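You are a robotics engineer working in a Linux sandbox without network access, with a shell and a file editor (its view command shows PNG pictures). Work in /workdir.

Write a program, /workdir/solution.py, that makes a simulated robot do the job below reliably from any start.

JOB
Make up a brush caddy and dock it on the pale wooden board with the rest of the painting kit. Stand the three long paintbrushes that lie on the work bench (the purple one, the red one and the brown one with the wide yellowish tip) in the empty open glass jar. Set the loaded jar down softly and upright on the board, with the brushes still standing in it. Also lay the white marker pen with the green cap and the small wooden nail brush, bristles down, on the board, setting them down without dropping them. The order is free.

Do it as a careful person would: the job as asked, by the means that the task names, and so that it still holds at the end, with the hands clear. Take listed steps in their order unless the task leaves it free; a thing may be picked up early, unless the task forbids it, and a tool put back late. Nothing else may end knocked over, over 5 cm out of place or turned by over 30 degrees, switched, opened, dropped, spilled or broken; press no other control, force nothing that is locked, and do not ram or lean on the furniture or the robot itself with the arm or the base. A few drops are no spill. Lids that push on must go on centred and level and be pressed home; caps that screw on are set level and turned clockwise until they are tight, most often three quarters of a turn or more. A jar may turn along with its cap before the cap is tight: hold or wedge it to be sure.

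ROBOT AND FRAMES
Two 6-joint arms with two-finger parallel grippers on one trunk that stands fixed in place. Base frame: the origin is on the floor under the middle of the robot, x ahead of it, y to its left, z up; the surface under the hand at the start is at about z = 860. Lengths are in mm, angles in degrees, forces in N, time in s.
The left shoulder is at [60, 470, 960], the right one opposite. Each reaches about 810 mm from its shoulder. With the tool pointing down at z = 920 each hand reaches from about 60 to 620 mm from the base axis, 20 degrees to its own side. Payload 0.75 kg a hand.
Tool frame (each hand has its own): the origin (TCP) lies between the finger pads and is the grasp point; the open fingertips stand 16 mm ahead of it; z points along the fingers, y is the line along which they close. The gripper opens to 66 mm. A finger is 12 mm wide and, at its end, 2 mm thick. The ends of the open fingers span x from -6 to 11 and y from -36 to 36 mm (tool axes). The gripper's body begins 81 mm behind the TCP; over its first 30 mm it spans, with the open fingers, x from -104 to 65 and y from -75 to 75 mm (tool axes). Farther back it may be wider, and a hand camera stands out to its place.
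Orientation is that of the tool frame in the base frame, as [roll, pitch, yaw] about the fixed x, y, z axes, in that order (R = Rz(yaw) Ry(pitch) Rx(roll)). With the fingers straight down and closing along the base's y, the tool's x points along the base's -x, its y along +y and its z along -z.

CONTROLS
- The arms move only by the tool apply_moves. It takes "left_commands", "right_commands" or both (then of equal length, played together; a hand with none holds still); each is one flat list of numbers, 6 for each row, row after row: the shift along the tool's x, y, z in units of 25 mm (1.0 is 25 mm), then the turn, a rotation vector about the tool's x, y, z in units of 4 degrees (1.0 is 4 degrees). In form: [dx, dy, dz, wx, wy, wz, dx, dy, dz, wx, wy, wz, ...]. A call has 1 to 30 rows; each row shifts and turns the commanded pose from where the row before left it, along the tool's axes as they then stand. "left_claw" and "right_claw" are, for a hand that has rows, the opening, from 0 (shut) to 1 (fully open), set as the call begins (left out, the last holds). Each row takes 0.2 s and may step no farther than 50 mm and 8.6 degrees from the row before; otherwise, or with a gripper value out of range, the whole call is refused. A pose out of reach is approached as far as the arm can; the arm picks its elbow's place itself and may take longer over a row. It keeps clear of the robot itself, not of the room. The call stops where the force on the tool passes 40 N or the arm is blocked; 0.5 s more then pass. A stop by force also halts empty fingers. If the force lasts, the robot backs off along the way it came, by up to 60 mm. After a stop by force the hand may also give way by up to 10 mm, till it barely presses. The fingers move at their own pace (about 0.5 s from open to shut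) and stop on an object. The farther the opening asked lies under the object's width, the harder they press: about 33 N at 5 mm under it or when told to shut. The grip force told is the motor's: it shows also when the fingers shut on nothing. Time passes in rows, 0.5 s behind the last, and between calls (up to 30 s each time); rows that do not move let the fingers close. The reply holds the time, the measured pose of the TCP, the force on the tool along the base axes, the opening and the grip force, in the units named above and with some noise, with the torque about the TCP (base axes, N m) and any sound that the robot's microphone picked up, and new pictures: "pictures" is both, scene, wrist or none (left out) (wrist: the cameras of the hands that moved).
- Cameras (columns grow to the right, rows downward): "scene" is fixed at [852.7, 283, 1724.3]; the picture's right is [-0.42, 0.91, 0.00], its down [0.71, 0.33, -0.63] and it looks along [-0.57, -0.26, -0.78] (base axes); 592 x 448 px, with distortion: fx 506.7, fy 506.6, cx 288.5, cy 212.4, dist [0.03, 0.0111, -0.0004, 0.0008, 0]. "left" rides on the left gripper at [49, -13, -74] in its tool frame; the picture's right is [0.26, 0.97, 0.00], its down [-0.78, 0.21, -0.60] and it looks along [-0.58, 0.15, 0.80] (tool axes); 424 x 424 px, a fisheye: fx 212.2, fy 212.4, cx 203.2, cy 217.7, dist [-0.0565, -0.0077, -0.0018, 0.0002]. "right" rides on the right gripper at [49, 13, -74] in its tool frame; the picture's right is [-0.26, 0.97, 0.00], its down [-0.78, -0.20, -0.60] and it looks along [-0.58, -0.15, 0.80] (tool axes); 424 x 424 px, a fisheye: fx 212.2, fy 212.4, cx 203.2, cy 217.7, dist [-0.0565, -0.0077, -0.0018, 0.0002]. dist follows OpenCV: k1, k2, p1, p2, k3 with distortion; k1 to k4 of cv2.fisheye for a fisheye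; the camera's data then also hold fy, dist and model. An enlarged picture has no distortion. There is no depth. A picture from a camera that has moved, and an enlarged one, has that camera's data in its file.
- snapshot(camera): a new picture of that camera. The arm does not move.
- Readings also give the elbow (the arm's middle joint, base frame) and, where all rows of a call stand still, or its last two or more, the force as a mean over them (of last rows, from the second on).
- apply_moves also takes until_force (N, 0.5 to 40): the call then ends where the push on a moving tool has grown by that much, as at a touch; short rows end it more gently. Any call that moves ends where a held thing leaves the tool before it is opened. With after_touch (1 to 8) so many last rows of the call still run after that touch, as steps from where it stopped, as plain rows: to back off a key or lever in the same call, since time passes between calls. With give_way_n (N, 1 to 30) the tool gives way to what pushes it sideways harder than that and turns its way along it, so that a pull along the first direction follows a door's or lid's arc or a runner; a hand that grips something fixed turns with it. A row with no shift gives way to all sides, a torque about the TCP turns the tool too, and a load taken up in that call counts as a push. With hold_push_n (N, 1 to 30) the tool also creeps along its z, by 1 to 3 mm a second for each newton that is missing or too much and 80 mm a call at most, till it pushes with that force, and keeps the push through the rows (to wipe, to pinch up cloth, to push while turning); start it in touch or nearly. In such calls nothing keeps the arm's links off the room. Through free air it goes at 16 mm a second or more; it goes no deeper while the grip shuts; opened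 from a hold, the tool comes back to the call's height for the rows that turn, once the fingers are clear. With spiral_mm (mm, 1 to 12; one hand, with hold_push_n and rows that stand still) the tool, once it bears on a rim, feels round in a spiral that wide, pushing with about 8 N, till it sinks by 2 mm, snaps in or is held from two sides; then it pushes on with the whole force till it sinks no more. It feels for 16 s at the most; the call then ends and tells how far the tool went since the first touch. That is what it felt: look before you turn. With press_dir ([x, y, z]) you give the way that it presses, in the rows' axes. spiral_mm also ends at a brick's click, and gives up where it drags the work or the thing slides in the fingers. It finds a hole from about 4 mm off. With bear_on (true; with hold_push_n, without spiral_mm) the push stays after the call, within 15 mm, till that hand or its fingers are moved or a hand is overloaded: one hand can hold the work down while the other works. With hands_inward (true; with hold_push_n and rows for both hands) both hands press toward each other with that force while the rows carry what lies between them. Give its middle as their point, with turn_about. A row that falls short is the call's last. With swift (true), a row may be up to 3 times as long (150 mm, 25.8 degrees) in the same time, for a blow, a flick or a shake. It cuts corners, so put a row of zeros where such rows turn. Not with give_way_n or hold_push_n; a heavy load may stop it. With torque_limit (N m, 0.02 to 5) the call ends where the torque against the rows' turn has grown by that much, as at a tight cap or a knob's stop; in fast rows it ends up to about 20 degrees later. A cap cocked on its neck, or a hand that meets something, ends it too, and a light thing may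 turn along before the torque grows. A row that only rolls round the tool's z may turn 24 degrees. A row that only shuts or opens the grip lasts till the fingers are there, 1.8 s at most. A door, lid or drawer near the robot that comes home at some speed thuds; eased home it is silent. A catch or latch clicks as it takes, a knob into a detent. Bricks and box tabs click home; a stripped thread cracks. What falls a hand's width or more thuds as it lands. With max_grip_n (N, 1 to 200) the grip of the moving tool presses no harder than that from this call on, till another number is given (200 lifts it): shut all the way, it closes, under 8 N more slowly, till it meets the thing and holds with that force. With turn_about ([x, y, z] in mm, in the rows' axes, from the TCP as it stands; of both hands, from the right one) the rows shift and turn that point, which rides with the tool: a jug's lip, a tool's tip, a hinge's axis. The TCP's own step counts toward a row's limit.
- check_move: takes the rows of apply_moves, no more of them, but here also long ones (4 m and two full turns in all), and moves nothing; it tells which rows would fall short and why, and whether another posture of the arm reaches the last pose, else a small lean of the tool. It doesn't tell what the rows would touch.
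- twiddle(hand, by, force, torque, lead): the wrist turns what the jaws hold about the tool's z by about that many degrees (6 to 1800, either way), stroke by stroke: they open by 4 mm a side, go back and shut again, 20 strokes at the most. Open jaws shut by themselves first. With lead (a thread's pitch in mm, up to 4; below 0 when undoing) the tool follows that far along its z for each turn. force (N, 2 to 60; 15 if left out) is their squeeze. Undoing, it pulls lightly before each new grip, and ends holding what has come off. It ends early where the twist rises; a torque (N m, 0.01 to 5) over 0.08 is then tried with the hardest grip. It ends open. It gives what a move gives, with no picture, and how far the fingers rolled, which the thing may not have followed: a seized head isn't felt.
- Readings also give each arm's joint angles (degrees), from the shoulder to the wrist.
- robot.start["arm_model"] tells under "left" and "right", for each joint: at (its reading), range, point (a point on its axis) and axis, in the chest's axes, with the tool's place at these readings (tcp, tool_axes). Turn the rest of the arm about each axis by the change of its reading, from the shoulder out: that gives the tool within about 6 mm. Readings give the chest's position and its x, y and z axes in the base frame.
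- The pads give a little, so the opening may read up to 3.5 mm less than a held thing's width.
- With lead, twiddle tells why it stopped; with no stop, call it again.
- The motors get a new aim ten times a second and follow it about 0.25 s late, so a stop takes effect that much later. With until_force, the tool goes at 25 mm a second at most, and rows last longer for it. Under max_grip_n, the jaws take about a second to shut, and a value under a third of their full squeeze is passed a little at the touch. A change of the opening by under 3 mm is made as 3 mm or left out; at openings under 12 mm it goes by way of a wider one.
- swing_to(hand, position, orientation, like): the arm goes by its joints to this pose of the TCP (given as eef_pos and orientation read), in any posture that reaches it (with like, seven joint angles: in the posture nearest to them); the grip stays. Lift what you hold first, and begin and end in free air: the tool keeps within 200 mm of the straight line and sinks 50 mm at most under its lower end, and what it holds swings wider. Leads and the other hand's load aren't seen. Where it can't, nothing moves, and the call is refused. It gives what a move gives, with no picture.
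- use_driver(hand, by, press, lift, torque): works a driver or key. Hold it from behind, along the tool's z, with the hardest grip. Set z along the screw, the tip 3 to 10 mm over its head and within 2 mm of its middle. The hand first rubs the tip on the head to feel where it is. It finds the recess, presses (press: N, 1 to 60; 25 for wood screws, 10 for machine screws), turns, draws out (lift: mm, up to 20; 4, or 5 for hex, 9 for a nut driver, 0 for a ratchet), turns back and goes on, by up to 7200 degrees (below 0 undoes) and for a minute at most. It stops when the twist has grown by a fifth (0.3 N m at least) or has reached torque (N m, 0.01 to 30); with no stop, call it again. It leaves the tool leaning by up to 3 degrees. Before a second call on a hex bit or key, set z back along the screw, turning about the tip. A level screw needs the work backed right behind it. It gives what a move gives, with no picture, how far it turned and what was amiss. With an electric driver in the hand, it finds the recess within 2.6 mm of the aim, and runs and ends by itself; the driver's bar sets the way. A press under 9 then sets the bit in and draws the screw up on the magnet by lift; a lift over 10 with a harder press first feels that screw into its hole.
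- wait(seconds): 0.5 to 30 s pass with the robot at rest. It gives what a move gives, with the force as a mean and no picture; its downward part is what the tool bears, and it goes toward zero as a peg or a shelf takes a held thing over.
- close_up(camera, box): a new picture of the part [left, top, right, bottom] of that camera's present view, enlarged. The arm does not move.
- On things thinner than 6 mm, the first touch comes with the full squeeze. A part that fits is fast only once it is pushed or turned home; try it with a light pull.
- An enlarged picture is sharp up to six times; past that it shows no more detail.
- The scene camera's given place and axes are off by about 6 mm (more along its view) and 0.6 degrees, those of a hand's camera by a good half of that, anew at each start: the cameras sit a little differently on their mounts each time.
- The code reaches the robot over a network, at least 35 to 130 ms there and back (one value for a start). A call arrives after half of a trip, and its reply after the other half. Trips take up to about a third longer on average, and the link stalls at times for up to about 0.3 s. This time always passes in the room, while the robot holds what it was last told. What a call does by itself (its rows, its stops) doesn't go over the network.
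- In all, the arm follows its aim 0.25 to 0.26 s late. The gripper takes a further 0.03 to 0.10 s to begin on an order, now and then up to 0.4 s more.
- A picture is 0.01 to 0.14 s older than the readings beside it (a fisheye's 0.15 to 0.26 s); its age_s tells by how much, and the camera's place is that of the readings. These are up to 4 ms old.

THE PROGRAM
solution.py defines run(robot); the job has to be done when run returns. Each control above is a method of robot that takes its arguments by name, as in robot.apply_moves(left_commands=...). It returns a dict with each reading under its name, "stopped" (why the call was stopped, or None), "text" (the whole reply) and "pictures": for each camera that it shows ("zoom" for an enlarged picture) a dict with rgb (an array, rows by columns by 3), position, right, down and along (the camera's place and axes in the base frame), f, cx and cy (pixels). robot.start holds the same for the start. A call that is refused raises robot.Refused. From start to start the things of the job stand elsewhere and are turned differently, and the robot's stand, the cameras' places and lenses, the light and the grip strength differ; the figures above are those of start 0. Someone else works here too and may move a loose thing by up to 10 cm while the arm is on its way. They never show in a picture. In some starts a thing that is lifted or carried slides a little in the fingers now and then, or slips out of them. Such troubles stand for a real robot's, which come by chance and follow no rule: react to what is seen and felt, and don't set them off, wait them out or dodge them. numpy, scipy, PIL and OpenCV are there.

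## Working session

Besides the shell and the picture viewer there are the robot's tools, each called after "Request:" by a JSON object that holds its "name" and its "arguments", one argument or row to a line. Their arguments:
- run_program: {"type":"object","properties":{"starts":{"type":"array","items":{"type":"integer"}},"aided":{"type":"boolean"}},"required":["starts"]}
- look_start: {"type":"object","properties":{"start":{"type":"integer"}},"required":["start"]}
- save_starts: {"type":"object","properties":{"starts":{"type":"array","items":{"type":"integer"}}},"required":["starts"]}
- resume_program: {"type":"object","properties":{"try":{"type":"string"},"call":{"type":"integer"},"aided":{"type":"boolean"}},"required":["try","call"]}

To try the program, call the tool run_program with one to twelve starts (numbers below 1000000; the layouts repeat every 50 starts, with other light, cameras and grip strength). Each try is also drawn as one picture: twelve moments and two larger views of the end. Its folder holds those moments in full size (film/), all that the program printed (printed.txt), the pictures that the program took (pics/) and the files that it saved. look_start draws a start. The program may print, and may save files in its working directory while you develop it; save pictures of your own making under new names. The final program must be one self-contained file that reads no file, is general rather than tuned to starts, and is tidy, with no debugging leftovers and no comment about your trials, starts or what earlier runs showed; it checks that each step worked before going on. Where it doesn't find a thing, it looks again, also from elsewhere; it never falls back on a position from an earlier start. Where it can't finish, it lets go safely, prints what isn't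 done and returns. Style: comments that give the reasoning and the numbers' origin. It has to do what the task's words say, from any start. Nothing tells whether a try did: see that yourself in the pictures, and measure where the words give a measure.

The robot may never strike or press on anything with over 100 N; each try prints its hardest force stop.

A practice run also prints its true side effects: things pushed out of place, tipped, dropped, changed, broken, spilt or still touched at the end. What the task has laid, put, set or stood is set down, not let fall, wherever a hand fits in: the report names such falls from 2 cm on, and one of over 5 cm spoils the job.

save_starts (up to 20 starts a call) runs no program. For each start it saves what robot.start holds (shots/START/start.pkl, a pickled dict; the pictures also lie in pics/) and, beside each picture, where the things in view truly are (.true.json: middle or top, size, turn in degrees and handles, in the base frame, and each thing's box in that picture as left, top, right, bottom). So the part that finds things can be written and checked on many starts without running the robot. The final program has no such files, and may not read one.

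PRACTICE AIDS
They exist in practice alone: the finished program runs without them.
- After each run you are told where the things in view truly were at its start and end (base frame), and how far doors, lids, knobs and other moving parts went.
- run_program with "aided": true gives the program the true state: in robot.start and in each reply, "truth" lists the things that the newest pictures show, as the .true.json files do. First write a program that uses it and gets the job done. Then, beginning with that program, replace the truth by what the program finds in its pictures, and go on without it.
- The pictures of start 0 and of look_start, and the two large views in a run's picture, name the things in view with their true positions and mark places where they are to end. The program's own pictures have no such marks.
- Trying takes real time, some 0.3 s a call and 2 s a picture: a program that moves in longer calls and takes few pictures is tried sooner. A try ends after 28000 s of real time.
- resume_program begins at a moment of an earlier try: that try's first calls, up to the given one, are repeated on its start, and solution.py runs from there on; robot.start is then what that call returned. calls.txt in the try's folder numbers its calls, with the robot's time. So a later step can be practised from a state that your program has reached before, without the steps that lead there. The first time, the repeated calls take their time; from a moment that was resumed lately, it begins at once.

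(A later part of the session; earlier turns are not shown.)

Request:
{"name": "run_program", "arguments": {
  "starts": [377,86,107,405,416,427,438,459,470,481],
  "aided": true
}}

```text
start 377: the program ran to its end; ended at 334 s after 201 calls; force stops 0; side effects: none; picture: runs/034_start377/film.png
truly, at the start (base frame, mm): purple flat brush middle [440.0, 170.0, 865.0], turned -90.0 degrees; open empty jar middle [547.0, 68.0, 903.0], turned 178.0 degrees; red flat brush middle [349.0, 207.0, 865.0], turned 70.0 degrees; wide bristle brush middle [446.0, -286.0, 865.0], turned 94.0 degrees; birch painting panel middle [368.0, -49.0, 869.0], turned -161.0 degrees; marker pen middle [277.0, 135.0, 869.0], turned 88.0 degrees; nail brush middle [304.0, -202.0, 877.0], turned 177.0 degrees; red-stained jar lid middle [597.0, -88.0, 865.0], turned 90.0 degrees; red pigment jar middle [632.0, -183.0, 917.0], turned -90.0 degrees; pigment spoon middle [600.0, 175.0, 867.0], turned 5.0 degrees
truly, at the end (base frame, mm): purple flat brush middle [442.0, -58.0, 973.0], turned -27.0 degrees; open empty jar middle [419.0, -53.0, 921.0], turned 146.0 degrees; red flat brush middle [435.0, -66.0, 967.0], turned -34.0 degrees; wide bristle brush middle [424.0, -31.0, 972.0], turned 43.0 degrees; birch painting panel middle [369.0, -50.0, 869.0], turned -161.0 degrees; marker pen middle [356.0, -10.0, 887.0], turned -158.0 degrees; nail brush middle [336.0, -79.0, 895.0], turned -117.0 degrees; weighing dish middle [400.0, 490.0, 875.0], turned -90.0 degrees; recipe card middle [330.0, -830.0, 860.0], its own corners [[288.0, -769.0, 860.0], [296.0, -896.0, 860.0], [372.0, -891.0, 860.0], [363.0, -764.0, 860.0]], 100% lying open; porcelain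 muller middle [535.0, 510.0, 911.0], turned -90.0 degrees; batch stamp middle [480.0, -770.0, 899.0], turned -90.0 degrees
truly, parts that move: right hot plate heat dial turns from 210 (shut) to 0 (open) degrees: 210 at the start, 210 to 210 on the way, 210 at the end
OK calls 202 cpu 35 inset [10, 7, 10] apart [6, 19, 15] |

start 86: the program ran to its end; ended at 371 s after 221 calls; force stops 0; side effects: none; picture: runs/034_start86/film.png
truly, at the start (base frame, mm): purple flat brush middle [472.0, 332.0, 865.0], turned 69.0 degrees; open empty jar middle [524.0, 123.0, 903.0], turned -38.0 degrees; red flat brush middle [302.0, 365.0, 865.0], turned -88.0 degrees; wide bristle brush middle [402.0, -156.0, 865.0], turned 13.0 degrees; birch painting panel middle [369.0, 53.0, 869.0], turned -102.0 degrees; marker pen middle [361.0, 247.0, 869.0], turned 90.0 degrees; nail brush middle [346.0, -248.0, 877.0], turned -27.0 degrees; recipe card middle [380.0, -730.0, 860.0], its own corners [[338.0, -669.0, 860.0], [347.0, -796.0, 860.0], [422.0, -791.0, 860.0], [413.0, -664.0, 860.0]], 100% lying open; batch stamp middle [530.0, -670.0, 899.0], turned -90.0 degrees
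truly, at the end (base frame, mm): purple flat brush middle [422.0, 90.0, 972.0], turned -9.0 degrees; open empty jar middle [398.0, 94.0, 921.0], turned -39.0 degrees; red flat brush middle [418.0, 101.0, 967.0], turned -2.0 degrees; wide bristle brush middle [416.0, 81.0, 974.0], turned 6.0 degrees; birch painting panel middle [364.0, 54.0, 869.0], turned -102.0 degrees; marker pen middle [322.0, 68.0, 887.0], turned 78.0 degrees; nail brush middle [374.0, 15.0, 895.0], turned 116.0 degrees; weighing dish middle [450.0, 590.0, 875.0], turned -90.0 degrees; pestle middle [407.0, 779.0, 954.0], turned -34.0 degrees; mortar middle [436.0, 760.0, 905.0], turned -60.0 degrees; batch stamp middle [530.0, -670.0, 899.0], turned -90.0 degrees; porcelain muller middle [585.0, 610.0, 911.0], turned -90.0 degrees
OK calls 222 cpu 43 inset [12, 8, 6] apart [14, 27, 11] | ~22 marker pen [ 9 59  0]; ~23 marker pen [ 6 36  0]; 23 the marker is not where it was; 127 regrip 9

start 107: the program ran to its end; ended at 368 s after 212 calls; force stops 0; side effects: none; picture: runs/034_start107/film.png
truly, at the start (base frame, mm): purple flat brush middle [521.0, 160.0, 865.0], turned 78.0 degrees; open empty jar middle [514.0, -2.0, 903.0], turned 85.0 degrees; red flat brush middle [398.0, 319.0, 865.0], turned 90.0 degrees; wide bristle brush middle [445.0, -138.0, 865.0], turned 169.0 degrees; birch painting panel middle [358.0, 9.0, 869.0], turned 86.0 degrees; marker pen middle [317.0, 269.0, 869.0], turned -101.0 degrees; nail brush middle [412.0, -268.0, 877.0], turned 146.0 degrees
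truly, at the end (base frame, mm): purple flat brush middle [402.0, 58.0, 974.0], turned -6.0 degrees; open empty jar middle [379.0, 53.0, 921.0], turned 87.0 degrees; red flat brush middle [399.0, 49.0, 966.0], turned -12.0 degrees; wide bristle brush middle [397.0, 40.0, 973.0], turned -1.0 degrees; birch painting panel middle [356.0, 9.0, 869.0], turned 87.0 degrees; marker pen middle [314.0, 11.0, 887.0], turned 91.0 degrees; nail brush middle [367.0, -31.0, 895.0], turned -51.0 degrees; recipe card middle [380.0, -730.0, 860.0], its own corners [[338.0, -669.0, 860.0], [347.0, -796.0, 860.0], [422.0, -791.0, 860.0], [413.0, -664.0, 860.0]], 100% lying open; pestle middle [407.0, 779.0, 954.0], turned -34.0 degrees; weighing dish middle [450.0, 590.0, 875.0], turned -90.0 degrees; mortar middle [436.0, 760.0, 905.0], turned -60.0 degrees; batch stamp middle [530.0, -670.0, 899.0], turned -90.0 degrees; porcelain muller middle [585.0, 610.0, 911.0], turned -90.0 degrees
OK calls 213 cpu 40 inset [9, 8, 11] apart [4, 23, 16] | ~21 marker pen [ 29 -46   0]; 21 the marker is not where it was; 148 the purple brush lies the other way round

start 405: the program ran to its end; ended at 309 s after 189 calls; force stops 0; side effects: none; picture: runs/034_start405/film.png
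truly, at the start (base frame, mm): purple flat brush middle [434.0, 170.0, 865.0], turned -92.0 degrees; open empty jar middle [493.0, -35.0, 903.0], turned -17.0 degrees; red flat brush middle [393.0, 224.0, 865.0], turned 86.0 degrees; wide bristle brush middle [469.0, -391.0, 865.0], turned 109.0 degrees; birch painting panel middle [319.0, -84.0, 869.0], turned -66.0 degrees; marker pen middle [259.0, 166.0, 869.0], turned 82.0 degrees; nail brush middle [287.0, -304.0, 877.0], turned 51.0 degrees; red pigment jar middle [632.0, -183.0, 917.0], turned -90.0 degrees; red-stained jar lid middle [597.0, -87.0, 865.0], turned 90.0 degrees; lilac tissue middle [599.0, -303.0, 860.0], its own corners [[577.0, -226.0, 860.0], [526.0, -334.0, 860.0], [621.0, -379.0, 860.0], [672.0, -271.0, 860.0]], 100% lying open; white tissue middle [597.0, -324.0, 861.0], its own corners [[568.0, -250.0, 861.0], [527.0, -362.0, 860.0], [625.0, -398.0, 860.0], [666.0, -286.0, 862.0]], 100% lying open; pencil middle [621.0, -242.0, 863.0], turned 157.0 degrees; pigment spoon middle [600.0, 175.0, 867.0], turned 5.0 degrees
truly, at the end (base frame, mm): purple flat brush middle [379.0, -114.0, 973.0], turned -6.0 degrees; open empty jar middle [355.0, -116.0, 921.0], turned -16.0 degrees; red flat brush middle [374.0, -104.0, 971.0], turned -9.0 degrees; wide bristle brush middle [375.0, -125.0, 970.0], turned -13.0 degrees; birch painting panel middle [315.0, -80.0, 869.0], turned -67.0 degrees; marker pen middle [277.0, -99.0, 887.0], turned 113.0 degrees; nail brush middle [322.0, -39.0, 895.0], turned -106.0 degrees; mortar middle [386.0, 660.0, 905.0], turned -60.0 degrees; weighing dish middle [400.0, 490.0, 875.0], turned -90.0 degrees; batch stamp middle [480.0, -770.0, 899.0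], turned -90.0 degrees
OK calls 190 cpu 34 inset [13, 3, 8] apart [16, 22, 11] |

start 416: the program ran to its end; ended at 282 s after 174 calls; force stops 0; side effects: none; picture: runs/034_start416/film.png
truly, at the start (base frame, mm): purple flat brush middle [465.0, 391.0, 865.0], turned -85.0 degrees; open empty jar middle [474.0, 17.0, 903.0], turned 165.0 degrees; red flat brush middle [348.0, 323.0, 865.0], turned -63.0 degrees; wide bristle brush middle [356.0, -148.0, 865.0], turned 0.0 degrees; birch painting panel middle [297.0, 55.0, 869.0], turned 100.0 degrees; marker pen middle [269.0, 347.0, 869.0], turned 89.0 degrees; nail brush middle [299.0, -199.0, 877.0], turned 179.0 degrees; batch stamp middle [480.0, -670.0, 899.0], turned -90.0 degrees; recipe card middle [330.0, -730.0, 860.0], its own corners [[288.0, -669.0, 860.0], [297.0, -796.0, 860.0], [372.0, -791.0, 860.0], [363.0, -664.0, 860.0]], 100% lying open; pigment spoon middle [600.0, 275.0, 867.0], turned 5.0 degrees; navy jar lid middle [634.0, 131.0, 865.0], turned -90.0 degrees
truly, at the end (base frame, mm): purple flat brush middle [294.0, 92.0, 973.0], turned -9.0 degrees; open empty jar middle [271.0, 97.0, 921.0], turned 164.0 degrees; red flat brush middle [291.0, 103.0, 968.0], turned -4.0 degrees; wide bristle brush middle [289.0, 83.0, 972.0], turned -6.0 degrees; birch painting panel middle [295.0, 55.0, 869.0], turned 100.0 degrees; marker pen middle [342.0, 57.0, 887.0], turned 99.0 degrees; nail brush middle [286.0, 16.0, 895.0], turned -122.0 degrees; weighing dish middle [400.0, 590.0, 875.0], turned -90.0 degrees; recipe card middle [330.0, -730.0, 860.0], its own corners [[288.0, -669.0, 860.0], [297.0, -796.0, 860.0], [372.0, -791.0, 860.0], [363.0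, -664.0, 860.0]], 100% lying open; batch stamp middle [480.0, -670.0, 899.0], turned -90.0 degrees; porcelain muller middle [535.0, 610.0, 911.0], turned -90.0 degrees; ink pad middle [380.0, -900.0, 868.0], turned -90.0 degrees
truly, parts that move: right hot plate heat dial turns from 210 (shut) to 0 (open) degrees: 210 at the start, 210 to 210 on the way, 210 at the end
OK calls 175 cpu 34 inset [8, 9, 11] apart [12, 20, 10] |

start 427: the program ran to its end; ended at 314 s after 192 calls; force stops 0; side effects: none; picture: runs/034_start427/film.png
truly, at the start (base frame, mm): purple flat brush middle [440.0, 170.0, 865.0], turned -90.0 degrees; open empty jar middle [547.0, 68.0, 903.0], turned 178.0 degrees; red flat brush middle [349.0, 207.0, 865.0], turned 70.0 degrees; wide bristle brush middle [446.0, -286.0, 865.0], turned 94.0 degrees; birch painting panel middle [368.0, -49.0, 869.0], turned -161.0 degrees; marker pen middle [277.0, 135.0, 869.0], turned 88.0 degrees; nail brush middle [304.0, -202.0, 877.0], turned 177.0 degrees; red-stained jar lid middle [597.0, -87.0, 865.0], turned 90.0 degrees; red pigment jar middle [632.0, -183.0, 917.0], turned -90.0 degrees
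truly, at the end (base frame, mm): purple flat brush middle [441.0, -56.0, 974.0], turned -26.0 degrees; open empty jar middle [418.0, -54.0, 921.0], turned 142.0 degrees; red flat brush middle [435.0, -65.0, 967.0], turned -34.0 degrees; wide bristle brush middle [426.0, -33.0, 972.0], turned 37.0 degrees; birch painting panel middle [366.0, -46.0, 869.0], turned -161.0 degrees; marker pen middle [347.0, -14.0, 887.0], turned 19.0 degrees; nail brush middle [333.0, -84.0, 895.0], turned -118.0 degrees; weighing dish middle [400.0, 490.0, 875.0], turned -90.0 degrees; recipe card middle [330.0, -830.0, 860.0], its own corners [[288.0, -769.0, 860.0], [297.0, -896.0, 860.0], [372.0, -891.0, 860.0], [363.0, -764.0, 860.0]], 100% lying open; porcelain muller middle [535.0, 510.0, 911.0], turned -90.0 degrees; batch stamp middle [480.0, -770.0, 899.0], turned -90.0 degrees
truly, parts that move: right hot plate heat dial turns from 210 (shut) to 0 (open) degrees: 210 at the start, 210 to 210 on the way, 210 at the end
OK calls 193 cpu 36 inset [14, 0, 7] apart [13, 20, 17] | 20 the marker is not where it was; 90 tip at [-6. -7.  5.]; 121 tip at [-7.  5.  5.]

start 438: the program ran to its end; ended at 310 s after 188 calls; force stops 0; side effects: none; picture: runs/034_start438/film.png
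truly, at the start (base frame, mm): purple flat brush middle [352.0, 211.0, 865.0], turned -88.0 degrees; open empty jar middle [404.0, -5.0, 903.0], turned 87.0 degrees; red flat brush middle [395.0, 161.0, 865.0], turned 86.0 degrees; wide bristle brush middle [371.0, -297.0, 865.0], turned -57.0 degrees; birch painting panel middle [389.0, -123.0, 869.0], turned 177.0 degrees; marker pen middle [258.0, 134.0, 869.0], turned -85.0 degrees; nail brush middle [230.0, -281.0, 877.0], turned 119.0 degrees; red-stained jar lid middle [547.0, -88.0, 865.0], turned 90.0 degrees; red pigment jar middle [582.0, -183.0, 917.0], turned -90.0 degrees; pigment spoon middle [550.0, 175.0, 867.0], turned 5.0 degrees; navy jar lid middle [584.0, 31.0, 865.0], turned -90.0 degrees; violet pigment jar middle [620.0, -108.0, 917.0], turned -90.0 degrees; pencil middle [571.0, -242.0, 863.0], turned 157.0 degrees; lilac tissue middle [549.0, -303.0, 860.0], its own corners [[527.0, -226.0, 860.0], [476.0, -335.0, 860.0], [571.0, -379.0, 860.0], [622.0, -271.0, 860.0]], 100% lying open; white tissue middle [547.0, -324.0, 861.0], its own corners [[518.0, -250.0, 861.0], [477.0, -362.0, 860.0], [575.0, -398.0, 860.0], [616.0, -286.0, 862.0]], 100% lying open
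truly, at the end (base frame, mm): purple flat brush middle [450.0, -100.0, 978.0], turned -5.0 degrees; open empty jar middle [436.0, -101.0, 921.0], turned 87.0 degrees; red flat brush middle [455.0, -93.0, 968.0], turned -1.0 degrees; wide bristle brush middle [458.0, -106.0, 970.0], turned -3.0 degrees; birch painting panel middle [389.0, -123.0, 869.0], turned 177.0 degrees; marker pen middle [375.0, -169.0, 887.0], turned 176.0 degrees; nail brush middle [353.0, -108.0, 895.0], turned 136.0 degrees; pestle middle [307.0, 679.0, 954.0], turned -34.0 degrees; mortar middle [336.0, 660.0, 905.0], turned -60.0 degrees; weighing dish middle [350.0, 490.0, 875.0], turned -90.0 degrees; recipe card middle [280.0, -830.0, 860.0], its own corners [[238.0, -769.0, 860.0], [246.0, -896.0, 860.0], [322.0, -891.0, 860.0], [313.0, -764.0, 860.0]], 100% lying open; porcelain muller middle [485.0, 510.0, 911.0], turned -90.0 degrees; batch stamp middle [430.0, -770.0, 899.0], turned -90.0 degrees
truly, parts that move: right hot plate heat dial turns from 210 (shut) to 0 (open) degrees: 210 at the start, 210 to 210 on the way, 210 at the end
OK calls 189 cpu 32 inset [8, 10, 7] apart [10, 29, 14] | 40 touch marker foot 877; 47 touch marker foot 877

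start 459: the program ran to its end; ended at 327 s after 193 calls; force stops 1, the hardest at 40 N; side effects: none; picture: runs/034_start459/film.png
truly, at the start (base frame, mm): purple flat brush middle [440.0, 270.0, 865.0], turned -90.0 degrees; open empty jar middle [504.0, 48.0, 903.0], turned 158.0 degrees; red flat brush middle [370.0, 285.0, 865.0], turned 69.0 degrees; wide bristle brush middle [344.0, -113.0, 865.0], turned -10.0 degrees; birch painting panel middle [296.0, 36.0, 869.0], turned 82.0 degrees; marker pen middle [261.0, 283.0, 869.0], turned -98.0 degrees; nail brush middle [299.0, -241.0, 877.0], turned 78.0 degrees; red pigment jar middle [632.0, -83.0, 917.0], turned -90.0 degrees; red-stained jar lid middle [597.0, 13.0, 865.0], turned 90.0 degrees; pigment spoon middle [600.0, 275.0, 867.0], turned 5.0 degrees; lilac tissue middle [599.0, -203.0, 860.0], its own corners [[577.0, -126.0, 860.0], [526.0, -234.0, 860.0], [621.0, -279.0, 860.0], [672.0, -171.0, 860.0]], 100% lying open; navy jar lid middle [634.0, 131.0, 865.0], turned -90.0 degrees; white tissue middle [597.0, -224.0, 861.0], its own corners [[568.0, -150.0, 861.0], [527.0, -262.0, 860.0], [625.0, -298.0, 860.0], [666.0, -186.0, 862.0]], 100% lying open; pencil middle [621.0, -142.0, 863.0], turned 157.0 degrees
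truly, at the end (base frame, mm): purple flat brush middle [343.0, 86.0, 972.0], turned -3.0 degrees; open empty jar middle [319.0, 86.0, 921.0], turned 159.0 degrees; red flat brush middle [338.0, 96.0, 968.0], turned 0.0 degrees; wide bristle brush middle [339.0, 76.0, 971.0], turned -3.0 degrees; birch painting panel middle [296.0, 36.0, 869.0], turned 82.0 degrees; marker pen middle [250.0, 45.0, 887.0], turned 79.0 degrees; nail brush middle [301.0, -4.0, 895.0], turned -57.0 degrees; batch stamp middle [480.0, -670.0, 899.0], turned -90.0 degrees; porcelain muller middle [535.0, 610.0, 911.0], turned -90.0 degrees; ink pad middle [380.0, -900.0, 868.0], turned -90.0 degrees
OK calls 194 cpu 33 inset [5, 8, 4] apart [9, 17, 20] | 26 STOP 26 stopped in row 1 (left hand): the force on the tool passed its; 31 regrip 16; 41 touch marker foot 877; 161 tip at [ -3. -12.   6.]

start 470: the program ran to its end; ended at 322 s after 192 calls; force stops 0; side effects: none; picture: runs/034_start470/film.png
truly, at the start (base frame, mm): purple flat brush middle [481.0, 146.0, 865.0], turned -83.0 degrees; open empty jar middle [548.0, -59.0, 903.0], turned 22.0 degrees; red flat brush middle [434.0, 188.0, 865.0], turned 89.0 degrees; wide bristle brush middle [441.0, -309.0, 865.0], turned 14.0 degrees; birch painting panel middle [392.0, -86.0, 869.0], turned 90.0 degrees; marker pen middle [335.0, 200.0, 869.0], turned 139.0 degrees; nail brush middle [333.0, -389.0, 877.0], turned 21.0 degrees
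truly, at the end (base frame, mm): purple flat brush middle [438.0, -33.0, 975.0], turned -14.0 degrees; open empty jar middle [415.0, -39.0, 921.0], turned 21.0 degrees; red flat brush middle [428.0, -38.0, 971.0], turned -17.0 degrees; wide bristle brush middle [436.0, -45.0, 969.0], turned -9.0 degrees; birch painting panel middle [393.0, -85.0, 869.0], turned 90.0 degrees; marker pen middle [349.0, -89.0, 887.0], turned -88.0 degrees; nail brush middle [405.0, -127.0, 895.0], turned 127.0 degrees; pestle middle [407.0, 679.0, 954.0], turned -34.0 degrees; mortar middle [436.0, 660.0, 905.0], turned -60.0 degrees; weighing dish middle [450.0, 490.0, 875.0], turned -90.0 degrees; recipe card middle [380.0, -830.0, 860.0], its own corners [[338.0, -769.0, 860.0], [347.0, -896.0, 860.0], [422.0, -891.0, 860.0], [413.0, -764.0, 860.0]], 100% lying open; batch stamp middle [530.0, -770.0, 899.0], turned -90.0 degrees
OK calls 193 cpu 33 inset [9, 4, 9] apart [9, 26, 17] |

start 481: the program ran to its end; ended at 290 s after 179 calls; force stops 0; side effects: none; picture: runs/034_start481/film.png
truly, at the start (base frame, mm): purple flat brush middle [408.0, 200.0, 865.0], turned -87.0 degrees; open empty jar middle [504.0, -5.0, 903.0], turned 111.0 degrees; red flat brush middle [344.0, 274.0, 865.0], turned -96.0 degrees; wide bristle brush middle [420.0, -334.0, 865.0], turned -115.0 degrees; birch painting panel middle [352.0, -3.0, 869.0], turned -1.0 degrees; marker pen middle [279.0, 298.0, 869.0], turned -107.0 degrees; nail brush middle [276.0, -163.0, 877.0], turned 133.0 degrees; red-stained jar lid middle [597.0, -38.0, 865.0], turned 90.0 degrees; red pigment jar middle [632.0, -133.0, 917.0], turned -90.0 degrees; pigment spoon middle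 [600.0, 225.0, 867.0], turned 5.0 degrees; navy jar lid middle [634.0, 81.0, 865.0], turned -90.0 degrees; lilac tissue middle [599.0, -253.0, 860.0], its own corners [[577.0, -176.0, 860.0], [526.0, -285.0, 860.0], [621.0, -329.0, 860.0], [672.0, -221.0, 860.0]], 100% lying open
truly, at the end (base frame, mm): purple flat brush middle [402.0, -49.0, 975.0], turned -55.0 degrees; open empty jar middle [398.0, -26.0, 921.0], turned 111.0 degrees; red flat brush middle [408.0, -26.0, 972.0], turned -29.0 degrees; wide bristle brush middle [420.0, -22.0, 970.0], turned 19.0 degrees; birch painting panel middle [353.0, -7.0, 869.0], turned -1.0 degrees; marker pen middle [355.0, 41.0, 887.0], turned -1.0 degrees; nail brush middle [313.0, -18.0, 895.0], turned -138.0 degrees; pestle middle [357.0, 729.0, 954.0], turned -34.0 degrees; weighing dish middle [400.0, 540.0, 875.0], turned -90.0 degrees; mortar middle [386.0, 710.0, 905.0], turned -60.0 degrees; recipe card middle [330.0, -780.0, 860.0], its own corners [[288.0, -719.0, 860.0], [296.0, -846.0, 860.0], [372.0, -841.0, 860.0], [363.0, -714.0, 860.0]], 100% lying open; batch stamp middle [480.0, -720.0, 899.0], turned -90.0 degrees; porcelain muller middle [535.0, 560.0, 911.0], turned -90.0 degrees
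OK calls 180 cpu 33 inset [7, 8, 11] apart [9, 22, 15] |
```

```bash
cd /workdir && cat dev/p0_head.py dev/p1_geom.py dev/p3_arm.py dev/p4_scene.py
```

```text
import copy
from collections import Counter
from itertools import product

import cv2
import numpy as np
from scipy.spatial import ConvexHull
from scipy.spatial.transform import Rotation

# ------------------------------------------------------------------ geometry

UP = np.array([0.0, 0.0, 1.0])


def turn(axis, degrees):
    return Rotation.from_rotvec(np.asarray(axis, float) * np.radians(degrees)).as_matrix()


def heading(degrees):
    return np.array([np.cos(np.radians(degrees)), np.sin(np.radians(degrees)), 0.0])


def bearing(v):
    return float(np.degrees(np.arctan2(v[1], v[0])))


def wrap(degrees, period=360.0):
    return (degrees + period / 2) % period - period / 2


def unit(v):
    return v / np.linalg.norm(v)


def at_height(p, z):
    return np.array([p[0], p[1], z], float)


def tool_axes(azimuth, tilt):
    """Fingers down with the tool's x along `azimuth`, then leant by `tilt` toward that side.

    A negative tilt leans the other way, which puts the hand camera underneath."""
    h, t = heading(azimuth), np.radians(tilt)
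    x, z = h * np.cos(t) + UP * np.sin(t), h * np.sin(t) - UP * np.cos(t)
    return np.column_stack([x, np.cross(z, x), z])


# Link lengths and joint ranges as robot.start["arm_model"] gives them.
SHOULDER = {"left": np.array([60.0, 470.0, 960.0]), "right": np.array([60.0, -470.0, 960.0])}
SIGN = {"left": 1, "right": -1}
UPPER_ARM, FOREARM, WRIST_TO_TCP, ELBOW_OFFSET = 305.9, 300.0, 199.8, 11.3
JOINT_LOW = np.array([-175, -104, 2, -175, -105, -175.0])
JOINT_HIGH = np.array([175, 70, 178, 175, 126, 175.0])
STRAIGHT_WRIST = np.array([[0, 0, 1], [0, 1, 0], [-1, 0, 0.0]])


def joints_for(side, p, R):
    """Joint angles (elbow up, wrist bent downward) for a tool pose, or None out of reach."""
    w = p - WRIST_TO_TCP * R[:, 2] - SHOULDER[side]
    d = np.linalg.norm(w)
    if not 120 < d < UPPER_ARM + FOREARM:
        return None
    rise = np.degrees(np.arcsin(w[2] / d))
    upper = rise + np.degrees(np.arccos((UPPER_ARM**2 + d**2 - FOREARM**2) / (2 * UPPER_ARM * d)))
    fore = rise - np.degrees(np.arccos((FOREARM**2 + d**2 - UPPER_ARM**2) / (2 * FOREARM * d)))
    M = (turn(UP, bearing(w)) @ turn([0, 1, 0], -fore)).T @ R @ STRAIGHT_WRIST.T
    wrist = np.degrees([np.arctan2(M[1, 0], -M[2, 0]), np.arccos(np.clip(M[0, 0], -1, 1)),
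                        np.arctan2(M[0, 1], M[0, 2])])
    shoulder = 90 - upper - ELBOW_OFFSET
    return np.array([bearing(w), shoulder, 90 - shoulder - fore, *wrist])


def pose_at(side, q):
    """The tool's place and axes at the joint angles q."""
    waist = turn(UP, q[0])
    upper = waist @ turn([0, 1, 0], q[1] + ELBOW_OFFSET - 90)
    fore = waist @ turn([0, 1, 0], q[1] + q[2] - 90)
    R = fore @ turn([1, 0, 0], q[3]) @ turn([0, 1, 0], q[4]) @ turn([1, 0, 0], q[5]) @ STRAIGHT_WRIST
    return SHOULDER[side] + UPPER_ARM * upper[:, 0] + FOREARM * fore[:, 0] + WRIST_TO_TCP * R[:, 2], R


def reachable(side, p, R):
    """Joints for a pose that lies well inside every limit, else None.

    The wrist stays bent by 14 degrees or more: near straight, a small step of the
    tool takes a half turn of the forearm. The elbow stays 15 degrees short of stretched.
    The last joint keeps 10 degrees in hand for what the hand camera may correct."""
    q = joints_for(side, p, R)
    if q is None or np.any(q < JOINT_LOW + 4) or np.any(q > JOINT_HIGH - 3) or q[4] < 14 or q[2] < 26 or abs(q[5]) > 165:
        return None
    return q


FINGER_TIP = 16.0       # ahead of the TCP
FINGER_ENDS = [0, 1, 5, 6]      # the front two of each finger's five pieces


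def block(x, y, z):
    return np.array([(a, b, c) for a in x for b in y for c in z], float)


def finger_bodies(gap):
    """Both fingers in the tool frame, as convex pieces: they widen and thicken behind the tips."""
    # Along the tool's z: the place, half the width (about x = 3) and the thickness.
    stations = [(FINGER_TIP, 5, 2), (4, 8, 6.5), (-10, 12, 12), (-35, 19, 20), (-52, 26, 24), (-72, 26, 24)]
    return [np.vstack([block((3 - w, 3 + w), (side * gap / 2, side * (gap / 2 + t)), [z]) for z, w, t in pair])
            for side in (-1, 1) for pair in zip(stations, stations[1:])]


def hand_bodies(gap):
    """The whole hand in the tool frame: fingers, their rail, the two cameras' mounts and the wrist."""
    return finger_bodies(gap) + [block((-24, 24), (-75, 75), (-100, -72)), block((-112, -24), (-25, 25), (-135, -83)),
                                 block((24, 65), (-24, 24), (-100, -70)), block((-40, 25), (-35, 35), (-200, -100))]


# ---------------------------------------------------------------------- arms

class Trouble(Exception):
    """A step did not work; whoever catches this looks again and retries."""


# Friction holds each joint this many degrees short of its command, on the side it
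# comes from (half the gap between the two ways of reaching one pose).
JOINT_LAG = np.array([0.18, 1.0, 0.55, 0.2, 0.3, 0.2])
FULL_GAP = 66.0
# The elbow's friction reads as 26 N at the tool at this angle of the elbow, and as 40 N at half of it.
STRETCHED = 60


class Arm:
    """One arm, moved to poses in the base frame with its joints' lag made up for."""

    def __init__(self, robot, side):
        self.robot, self.side = robot, side
        self.lag = np.zeros(6)          # command minus reading, joint by joint
        self.held = None                # the grasp, while a thing is in the fingers
        self.read(robot.start)
        self.mount = fit_mount(View(robot.start["pictures"][side]), self.p, self.R, SIGN[side])

    def read(self, reply):
        self.reply = reply
        self.p = np.array(reply[self.side + "_eef_pos"], float)
        self.R = Rotation.from_euler("xyz", reply[self.side + "_orientation"], degrees=True).as_matrix()
        self.gap = reply[self.side + "_finger_gap"]
        self.q = joints_for(self.side, self.p, self.R)

    def send(self, rows, gap=None, look=None, **options):
        if gap is not None:
            options[self.side + "_claw"] = float(np.clip(gap / FULL_GAP, 0, 1))
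        if look:
            options["pictures"] = look
        options[self.side + "_commands"] = [float(v) for row in rows for v in row]
        self.read(self.robot.apply_moves(**options))

    def route(self, start, p, R, step):
        """Joint angles along a straight line of the TCP; None if part of it is out of reach.

        A wide turn follows the wrist's own joints, which keeps them off their limits."""
        p0, R0 = pose_at(self.side, start)
        end = joints_for(self.side, p, R)
        if end is None:
            return None
        swing = Rotation.from_matrix(R0.T @ R).as_rotvec()
        wide = np.linalg.norm(swing) > 0.4 or abs(end[3] + end[5] - start[3] - start[5]) > 90
        if wide:
            axes = [pose_at(self.side, start + (end - start) * t)[1] for t in np.linspace(0, 1, 9)]
            arc = 8 * max(Rotation.from_matrix(a.T @ b).magnitude() for a, b in zip(axes, axes[1:]))
        else:
            arc = np.linalg.norm(swing)
        # 6.5 of the 8.6 degrees that a row may turn: the rest is for the lag's share.
        count = int(max(1, np.ceil(np.linalg.norm(p - p0) / step), np.ceil(np.degrees(arc) / 6.5)))
        path = []
        for t in np.arange(1, count + 1) / count:
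            Rt = (pose_at(self.side, start + (end - start) * t)[1] if wide
                  else R0 @ Rotation.from_rotvec(swing * t).as_matrix())
            q = joints_for(self.side, p0 + (p - p0) * t, Rt)
            if q is None or np.any(q < JOINT_LOW) or np.any(q > JOINT_HIGH):
                return None
            path.append(q)
        return path

    def follow(self, path, gap=None, look=None, **options):
        """Run through joint angles, each commanded beyond its aim by the joint's lag."""
        start, before, lag = self.q, self.q, self.lag
        p0, R0 = pose_at(self.side, self.q + lag)
        rows = []
        for q in path:
            # A joint that is to move by 0.1 degree or more needs its whole lag ahead of it.
            weight = np.minimum(np.abs(q - before) / 0.1, 1)
            lag = lag * (1 - weight) + JOINT_LAG * np.sign(q - before) * weight
            p1, R1 = pose_at(self.side, q + lag)
            swing = np.degrees(Rotation.from_matrix(R0.T @ R1).as_rotvec())
            parts = int(np.ceil(max(np.linalg.norm(p1 - p0) / 49, np.linalg.norm(swing) / 8.5, 1e-3)))
            for _ in range(parts):
                rows.append(np.concatenate([R0.T @ (p1 - p0) / parts / 25, swing / parts / 4]))
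                R0 = R0 @ Rotation.from_rotvec(np.radians(swing) / parts).as_matrix()
            p0, before = p1, q
        if look:
            rows.append(np.zeros(6))    # a hand camera's picture is up to 0.26 s old
        for first in range(0, len(rows), 30):
            self.send(rows[first:first + 30], gap, look if first + 30 >= len(rows) else None, **options)
            if self.reply["stopped"]:
                self.lag = np.zeros(6)  # a stop takes the command back to where the tool got
                return False
        # A joint that has just travelled sits at the edge of its friction band.
        travelled = np.abs(self.q - start) > 1.5
        self.lag = np.where(travelled, lag, np.clip(path[-1] + lag - self.q, -JOINT_LAG, JOINT_LAG))
        return True

    def path_to(self, p, R, step):
        path = self.route(self.q, np.asarray(p, float), R, step)
        if path is None:
            raise Trouble("the %s hand cannot get to %s" % (self.side, np.round(p)))
        return path

    def go(self, p, R=None, step=35, within=None, **options):
        """Move straight to a pose; with `within`, correct till the reading is that near (mm).

        A stop by force means contact, unless the arm is so stretched that friction may have caused it."""
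        R = self.R if R is None else R
        for _ in range(4):
            if self.follow(self.path_to(p, R, step), **options):
                if within is None or np.linalg.norm(self.p - p) < within:
                    break
            elif self.q[2] > STRETCHED or self.held and not self.holds():
                break
        if self.reply["stopped"]:
            raise Trouble("the %s hand was stopped: %s" % (self.side, self.reply["stopped"]))

    def touch_down(self, lowest):
        """Sink till the tool bears on something; False if it finds nothing above the height `lowest`.

        Friction would trip a stop on force, but a held push discounts it. At 3 N the tool
        creeps by about 7 mm a second, so a call that gains under 2 mm has met the ground."""
        while self.p[2] > lowest:
            height = self.p[2]
            self.send([np.zeros(6)] * 9, hold_push_n=3, press_dir=[float(v) for v in -UP @ self.R])
            if self.reply["stopped"] or self.p[2] > height - 2:
                return True
        return False

    def grip(self, gap, rows=4, **options):
        self.send([np.zeros(6)] * rows, gap, **options)

    def holds(self):
        """Whether the thing that was gripped still keeps the fingers apart."""
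        return self.held is not None and self.gap > 0.5 * THINGS[self.held.name]["width"]

    def bodies(self):
        """The hand and its load in the tool frame."""
        return hand_bodies(self.gap) + ([self.held.load()] if self.held else [])

    def silhouette(self):
        """Bodies in the base frame that cover the whole arm, with 10 mm for its errors."""
        cube = block((-1, 1), (-1, 1), (-1, 1))
        hand = [self.p + (body[:, None] + 10 * cube).reshape(-1, 3) @ self.R.T for body in self.bodies()]
        joints = [SHOULDER[self.side], np.array(self.reply[self.side + "_elbow"]), self.p - WRIST_TO_TCP * self.R[:, 2]]
        return hand + [np.vstack([a + 45 * cube, b + 45 * cube]) for a, b in zip(joints, joints[1:])]

    def view(self):
        """What the hand camera showed at the end of the last move."""
        picture = self.reply["pictures"][self.side]
        fingers = [self.p + body @ self.R.T for body in finger_bodies(self.gap)]
        return View(dict(picture, position=picture["position"] + self.R @ self.mount), fingers)


# --------------------------------------------------------------------- scene

class Scene:
    """What is known of the bench, kept up to date with the fixed camera."""

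    def __init__(self, robot, arms):
        self.robot, self.arms = robot, arms
        self.aim = np.eye(3)            # turns the camera's given axes into its true ones
        self.seen = {}                  # name: its last sighting
        self.standing = {}              # brush in the jar: the way that it leans
        self.misses = []                # sightings at which a hand then found nothing
        self.overview = View(robot.start["pictures"]["scene"])
        self.untouched = None           # the bench as the first survey showed it
        self.clutter = np.empty((0, 3))

    def view(self, picture):
        return View(dict(picture, **{axis: self.aim @ picture[axis] for axis in ("right", "down", "along")}))

    def snapshot(self):
        return self.unblocked(self.view(self.robot.snapshot(camera="scene")["pictures"]["scene"]))

    def close_up(self, p, radius):
        """An enlarged picture of all that lies within `radius` of a point."""
        size = np.array(self.overview.clear.shape[::-1])
        half = radius * self.overview.camera["f"] / np.linalg.norm(p - self.overview.position) * size / size[1]
        middle = np.clip(self.overview.project(p), half, size - half)
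        box = [int(v) for v in (*(middle - half), *(middle + half))]
        return self.view(self.robot.close_up(camera="scene", box=box)["pictures"]["zoom"])

    def jar_close_up(self, jar):
        return self.close_up(jar.p + UP * JAR_HEIGHT, 105)

    def unblocked(self, view):
        return view.without([body for arm in self.arms.values() for body in arm.silhouette()])

    def apart_from(self, view, name):
        """The view less the known things that could hide `name` or pass for it."""
        hiding = []
        if name != "nail brush":        # that one stands taller than all that lies about it
            hiding += [thing.body(3) for thing in self.seen.values() if thing.name not in (name, "board", "jar")]
        if name != "jar" and "jar" in self.seen:
            hiding += [*jar_bodies(self.seen["jar"].p), *self.fans()]
        # A shaded side of the board is a brown streak, and its corner has half the outline of a nail brush.
        if name in (*BRUSHES, "nail brush") and "board" in self.seen:
            corners = self.seen["board"].place([(90, 65), (-90, 65), (-90, -65), (90, -65)])
            post = block((-3, 3), (-3, 3), (0, BOARD_HEIGHT))
            hiding += [np.vstack([a + post, b + post]) for a, b in zip(corners, np.roll(corners, 1, axis=0))]
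        return view.without(hiding)

    def fans(self):
        """Where each standing brush may be. Its tip is at the wall and it rests on the far rim,
        which leans it by 20 to 31 degrees; the next ones may push it round along the rim."""
        rim = self.seen["jar"].p + UP * JAR_HEIGHT
        return [np.array([rim + heading(azimuth + swing) * (17 + s * np.sin(lean)) + UP * s * np.cos(lean)
                          for swing in range(-45, 46, 15) for lean in np.radians([20, 31]) for s in range(0, 116, 15)])
                for azimuth in self.standing.values()]

    def obstacles(self, *apart):
        """Points on all known things but those named."""
        things = [thing.surface() for thing in self.seen.values() if thing.name not in apart]
        fans = self.fans() if "jar" in self.seen and "standing" not in apart else []
        return np.vstack([np.empty((0, 3)), *things, *fans])

    def on_board(self, name, overhang=np.inf):
        """Whether a thing rests on the board, with no more than `overhang` over its edge."""
        thing, board = self.seen.get(name), self.seen.get("board")
        return bool(thing and board and thing.p[2] > BENCH_Z and board.inset(thing.ring(0)) > -overhang)

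    def change(self, view, before, thing):
        """The share of a thing's outline that is in sight and looks different from an earlier view."""
        ring = thing.ring(THINGS[thing.name]["level"], 0.95)[:, None]
        return np.mean(change_map(self.apart_from(view, thing.name), before, ring) > 0.7)

    def unsure(self, view, thing):
        """Whether a thing has not been seen since the hand left it, or its place looks different now."""
        return not thing.score or self.change(view, self.overview, thing) > 0.08

    def hidden(self, view, thing):
        """Whether so much of a thing is out of sight that it can't be expected to be recognised."""
        return self.apart_from(view, thing.name).sample(thing.ring(THINGS[thing.name]["level"])[:, None])[1].mean() < 0.75

    def has_fallen(self, view, brush):
        """Whether a streak is a brush that has left the jar: it is new, and it doesn't start in the jar's mouth."""
        if "jar" in self.seen:
            mouth = self.seen["jar"].p + UP * JAR_HEIGHT
            line = view.cast(brush.place([(x, 0, 5) for x in range(-160, 161, 5)]), mouth)
            if np.linalg.norm(line - mouth, axis=1).min() < MOUTH_RADIUS:
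                return False
        return brush.score > 0.55 and self.change(view, self.untouched, brush) > 0.25

    def board_moved(self):
        """Whether what the arm leaves in sight of the board fits clearly better somewhere else.

        With half of it hidden, a shift by 50 mm still makes a difference of 0.15 or more."""
        board, view = self.seen["board"], self.apart_from(self.snapshot(), "board")
        here, anywhere = (scan(view, "board", board.p, reach, [board.yaw], 2)[0].score for reach in (6, 110))
        return anywhere > here + 0.12

    def places_for(self, view, name):
        """Rough sightings of a thing, on the bench or on the board."""
        view = self.apart_from(view, name)
        if name != "nail brush" or "board" not in self.seen:
            return candidates(view, name)
        board = self.seen["board"]
        roughs = candidates(view.without([board.body(3)]), name)
        if self.untouched:      # the board was bare then, so its grain doesn't count
            fits = scan(view, name, board.p + UP * BOARD_HEIGHT, 90, np.arange(0, 180, 4), 1.5, count=3)
            roughs += [fit for fit in fits if self.change(view, self.untouched, fit) > 0.08]
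        return roughs

    def inspect(self, rough):
        """A rough sighting checked and fitted in a close-up."""
        name, kind = rough.name, THINGS[rough.name]
        if name != "board" and "board" in self.seen:
            # A thing on the board appears where one on the bench would lie 13 mm farther off.
            raised = self.overview.cast(rough.p + UP * kind["level"], UP * (BENCH_Z + BOARD_HEIGHT + kind["level"]))
            if self.seen["board"].inset(raised) > 0:
                rough = Sighting(name, raised - UP * kind["level"], rough.yaw)
        if name == "jar":
            return fit_rim(self.unblocked(self.jar_close_up(rough)), rough, 28)
        view = self.unblocked(self.close_up(rough.p, kind["outline"].max() + 45))
        return refine(self.apart_from(view, name), rough, reach=20, swing=8)

    def doubt(self, thing):
        """What a sighting's score loses because a hand has been there in vain: a true match scores 0.2 over a false one."""
        return 0.15 * sum(miss.name == thing.name and np.linalg.norm(miss.p - thing.p) < 25 for miss in self.misses)

    def confirm(self, roughs, allowance=0.0):
        """Keep and give the one of the rough sightings that a close-up bears out best, if any."""
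        best = None
        for rough in sorted(roughs, key=lambda rough: self.doubt(rough) - rough.score):
            if best is None or rough.score - self.doubt(rough) > best.score - 0.1:
                fit = self.inspect(rough)
                fit.score -= self.doubt(fit)
                if fit.score > (best.score if best else THINGS[fit.name]["enough"] - allowance):
                    best = fit
        if best:
            self.seen[best.name] = best
        return best

    def find(self, view, names):
        """Find anew those of some things whose place looks different. They may be alike, so the surest match goes first."""
        lost = [name for name in names if name not in self.seen
                or self.unsure(view, self.seen[name]) and not self.confirm([self.seen[name]], 0.08)]
        # A standing brush is looked for only in case it has fallen out.
        while found := self.confirm([rough for name in lost for rough in self.places_for(view, name)
                                     if name not in self.standing or self.has_fallen(view, rough)]):
            lost.remove(found.name)
        for last in [self.seen[name] for name in lost if name in self.seen]:
            # Off the board the nail brush is plain to see; if it shows nowhere else, it is still there.
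            if not self.hidden(view, last) and not wood_on_wood(last):
                del self.seen[last.name]

    def survey(self):
        """Look at the whole bench: first for things that can hide others, last for the brushes that should be standing."""
        view = self.snapshot()
        carried = [arm.held.name for arm in self.arms.values() if arm.held]
        lying = [name for name in BRUSHES if name not in self.standing]
        for names in ["board"], ["jar"], ["nail brush"], ["marker"], lying, list(self.standing):
            self.find(view, [name for name in names if name not in carried])
        self.overview, self.untouched = view, self.untouched or view
        self.clutter = clutter(self.apart_from(view, None).without([t.body(8) for t in self.seen.values()]))

    def bare_spots(self, around):
        """Points of the bench, up to 270 mm from a point, with nothing but bench for 25 mm all round."""
        points = View.grid(at_height(around, BENCH_Z), (270, 270), 5)
        colours, seen = self.snapshot().sample(points, 5)
        bare = seen & (colours.min(-1) > 0.7) & (np.ptp(colours, axis=-1) < 0.12)
        return points[::6, ::6][cv2.erode(bare.astype(np.uint8), disc(11))[::6, ::6] > 0]
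```

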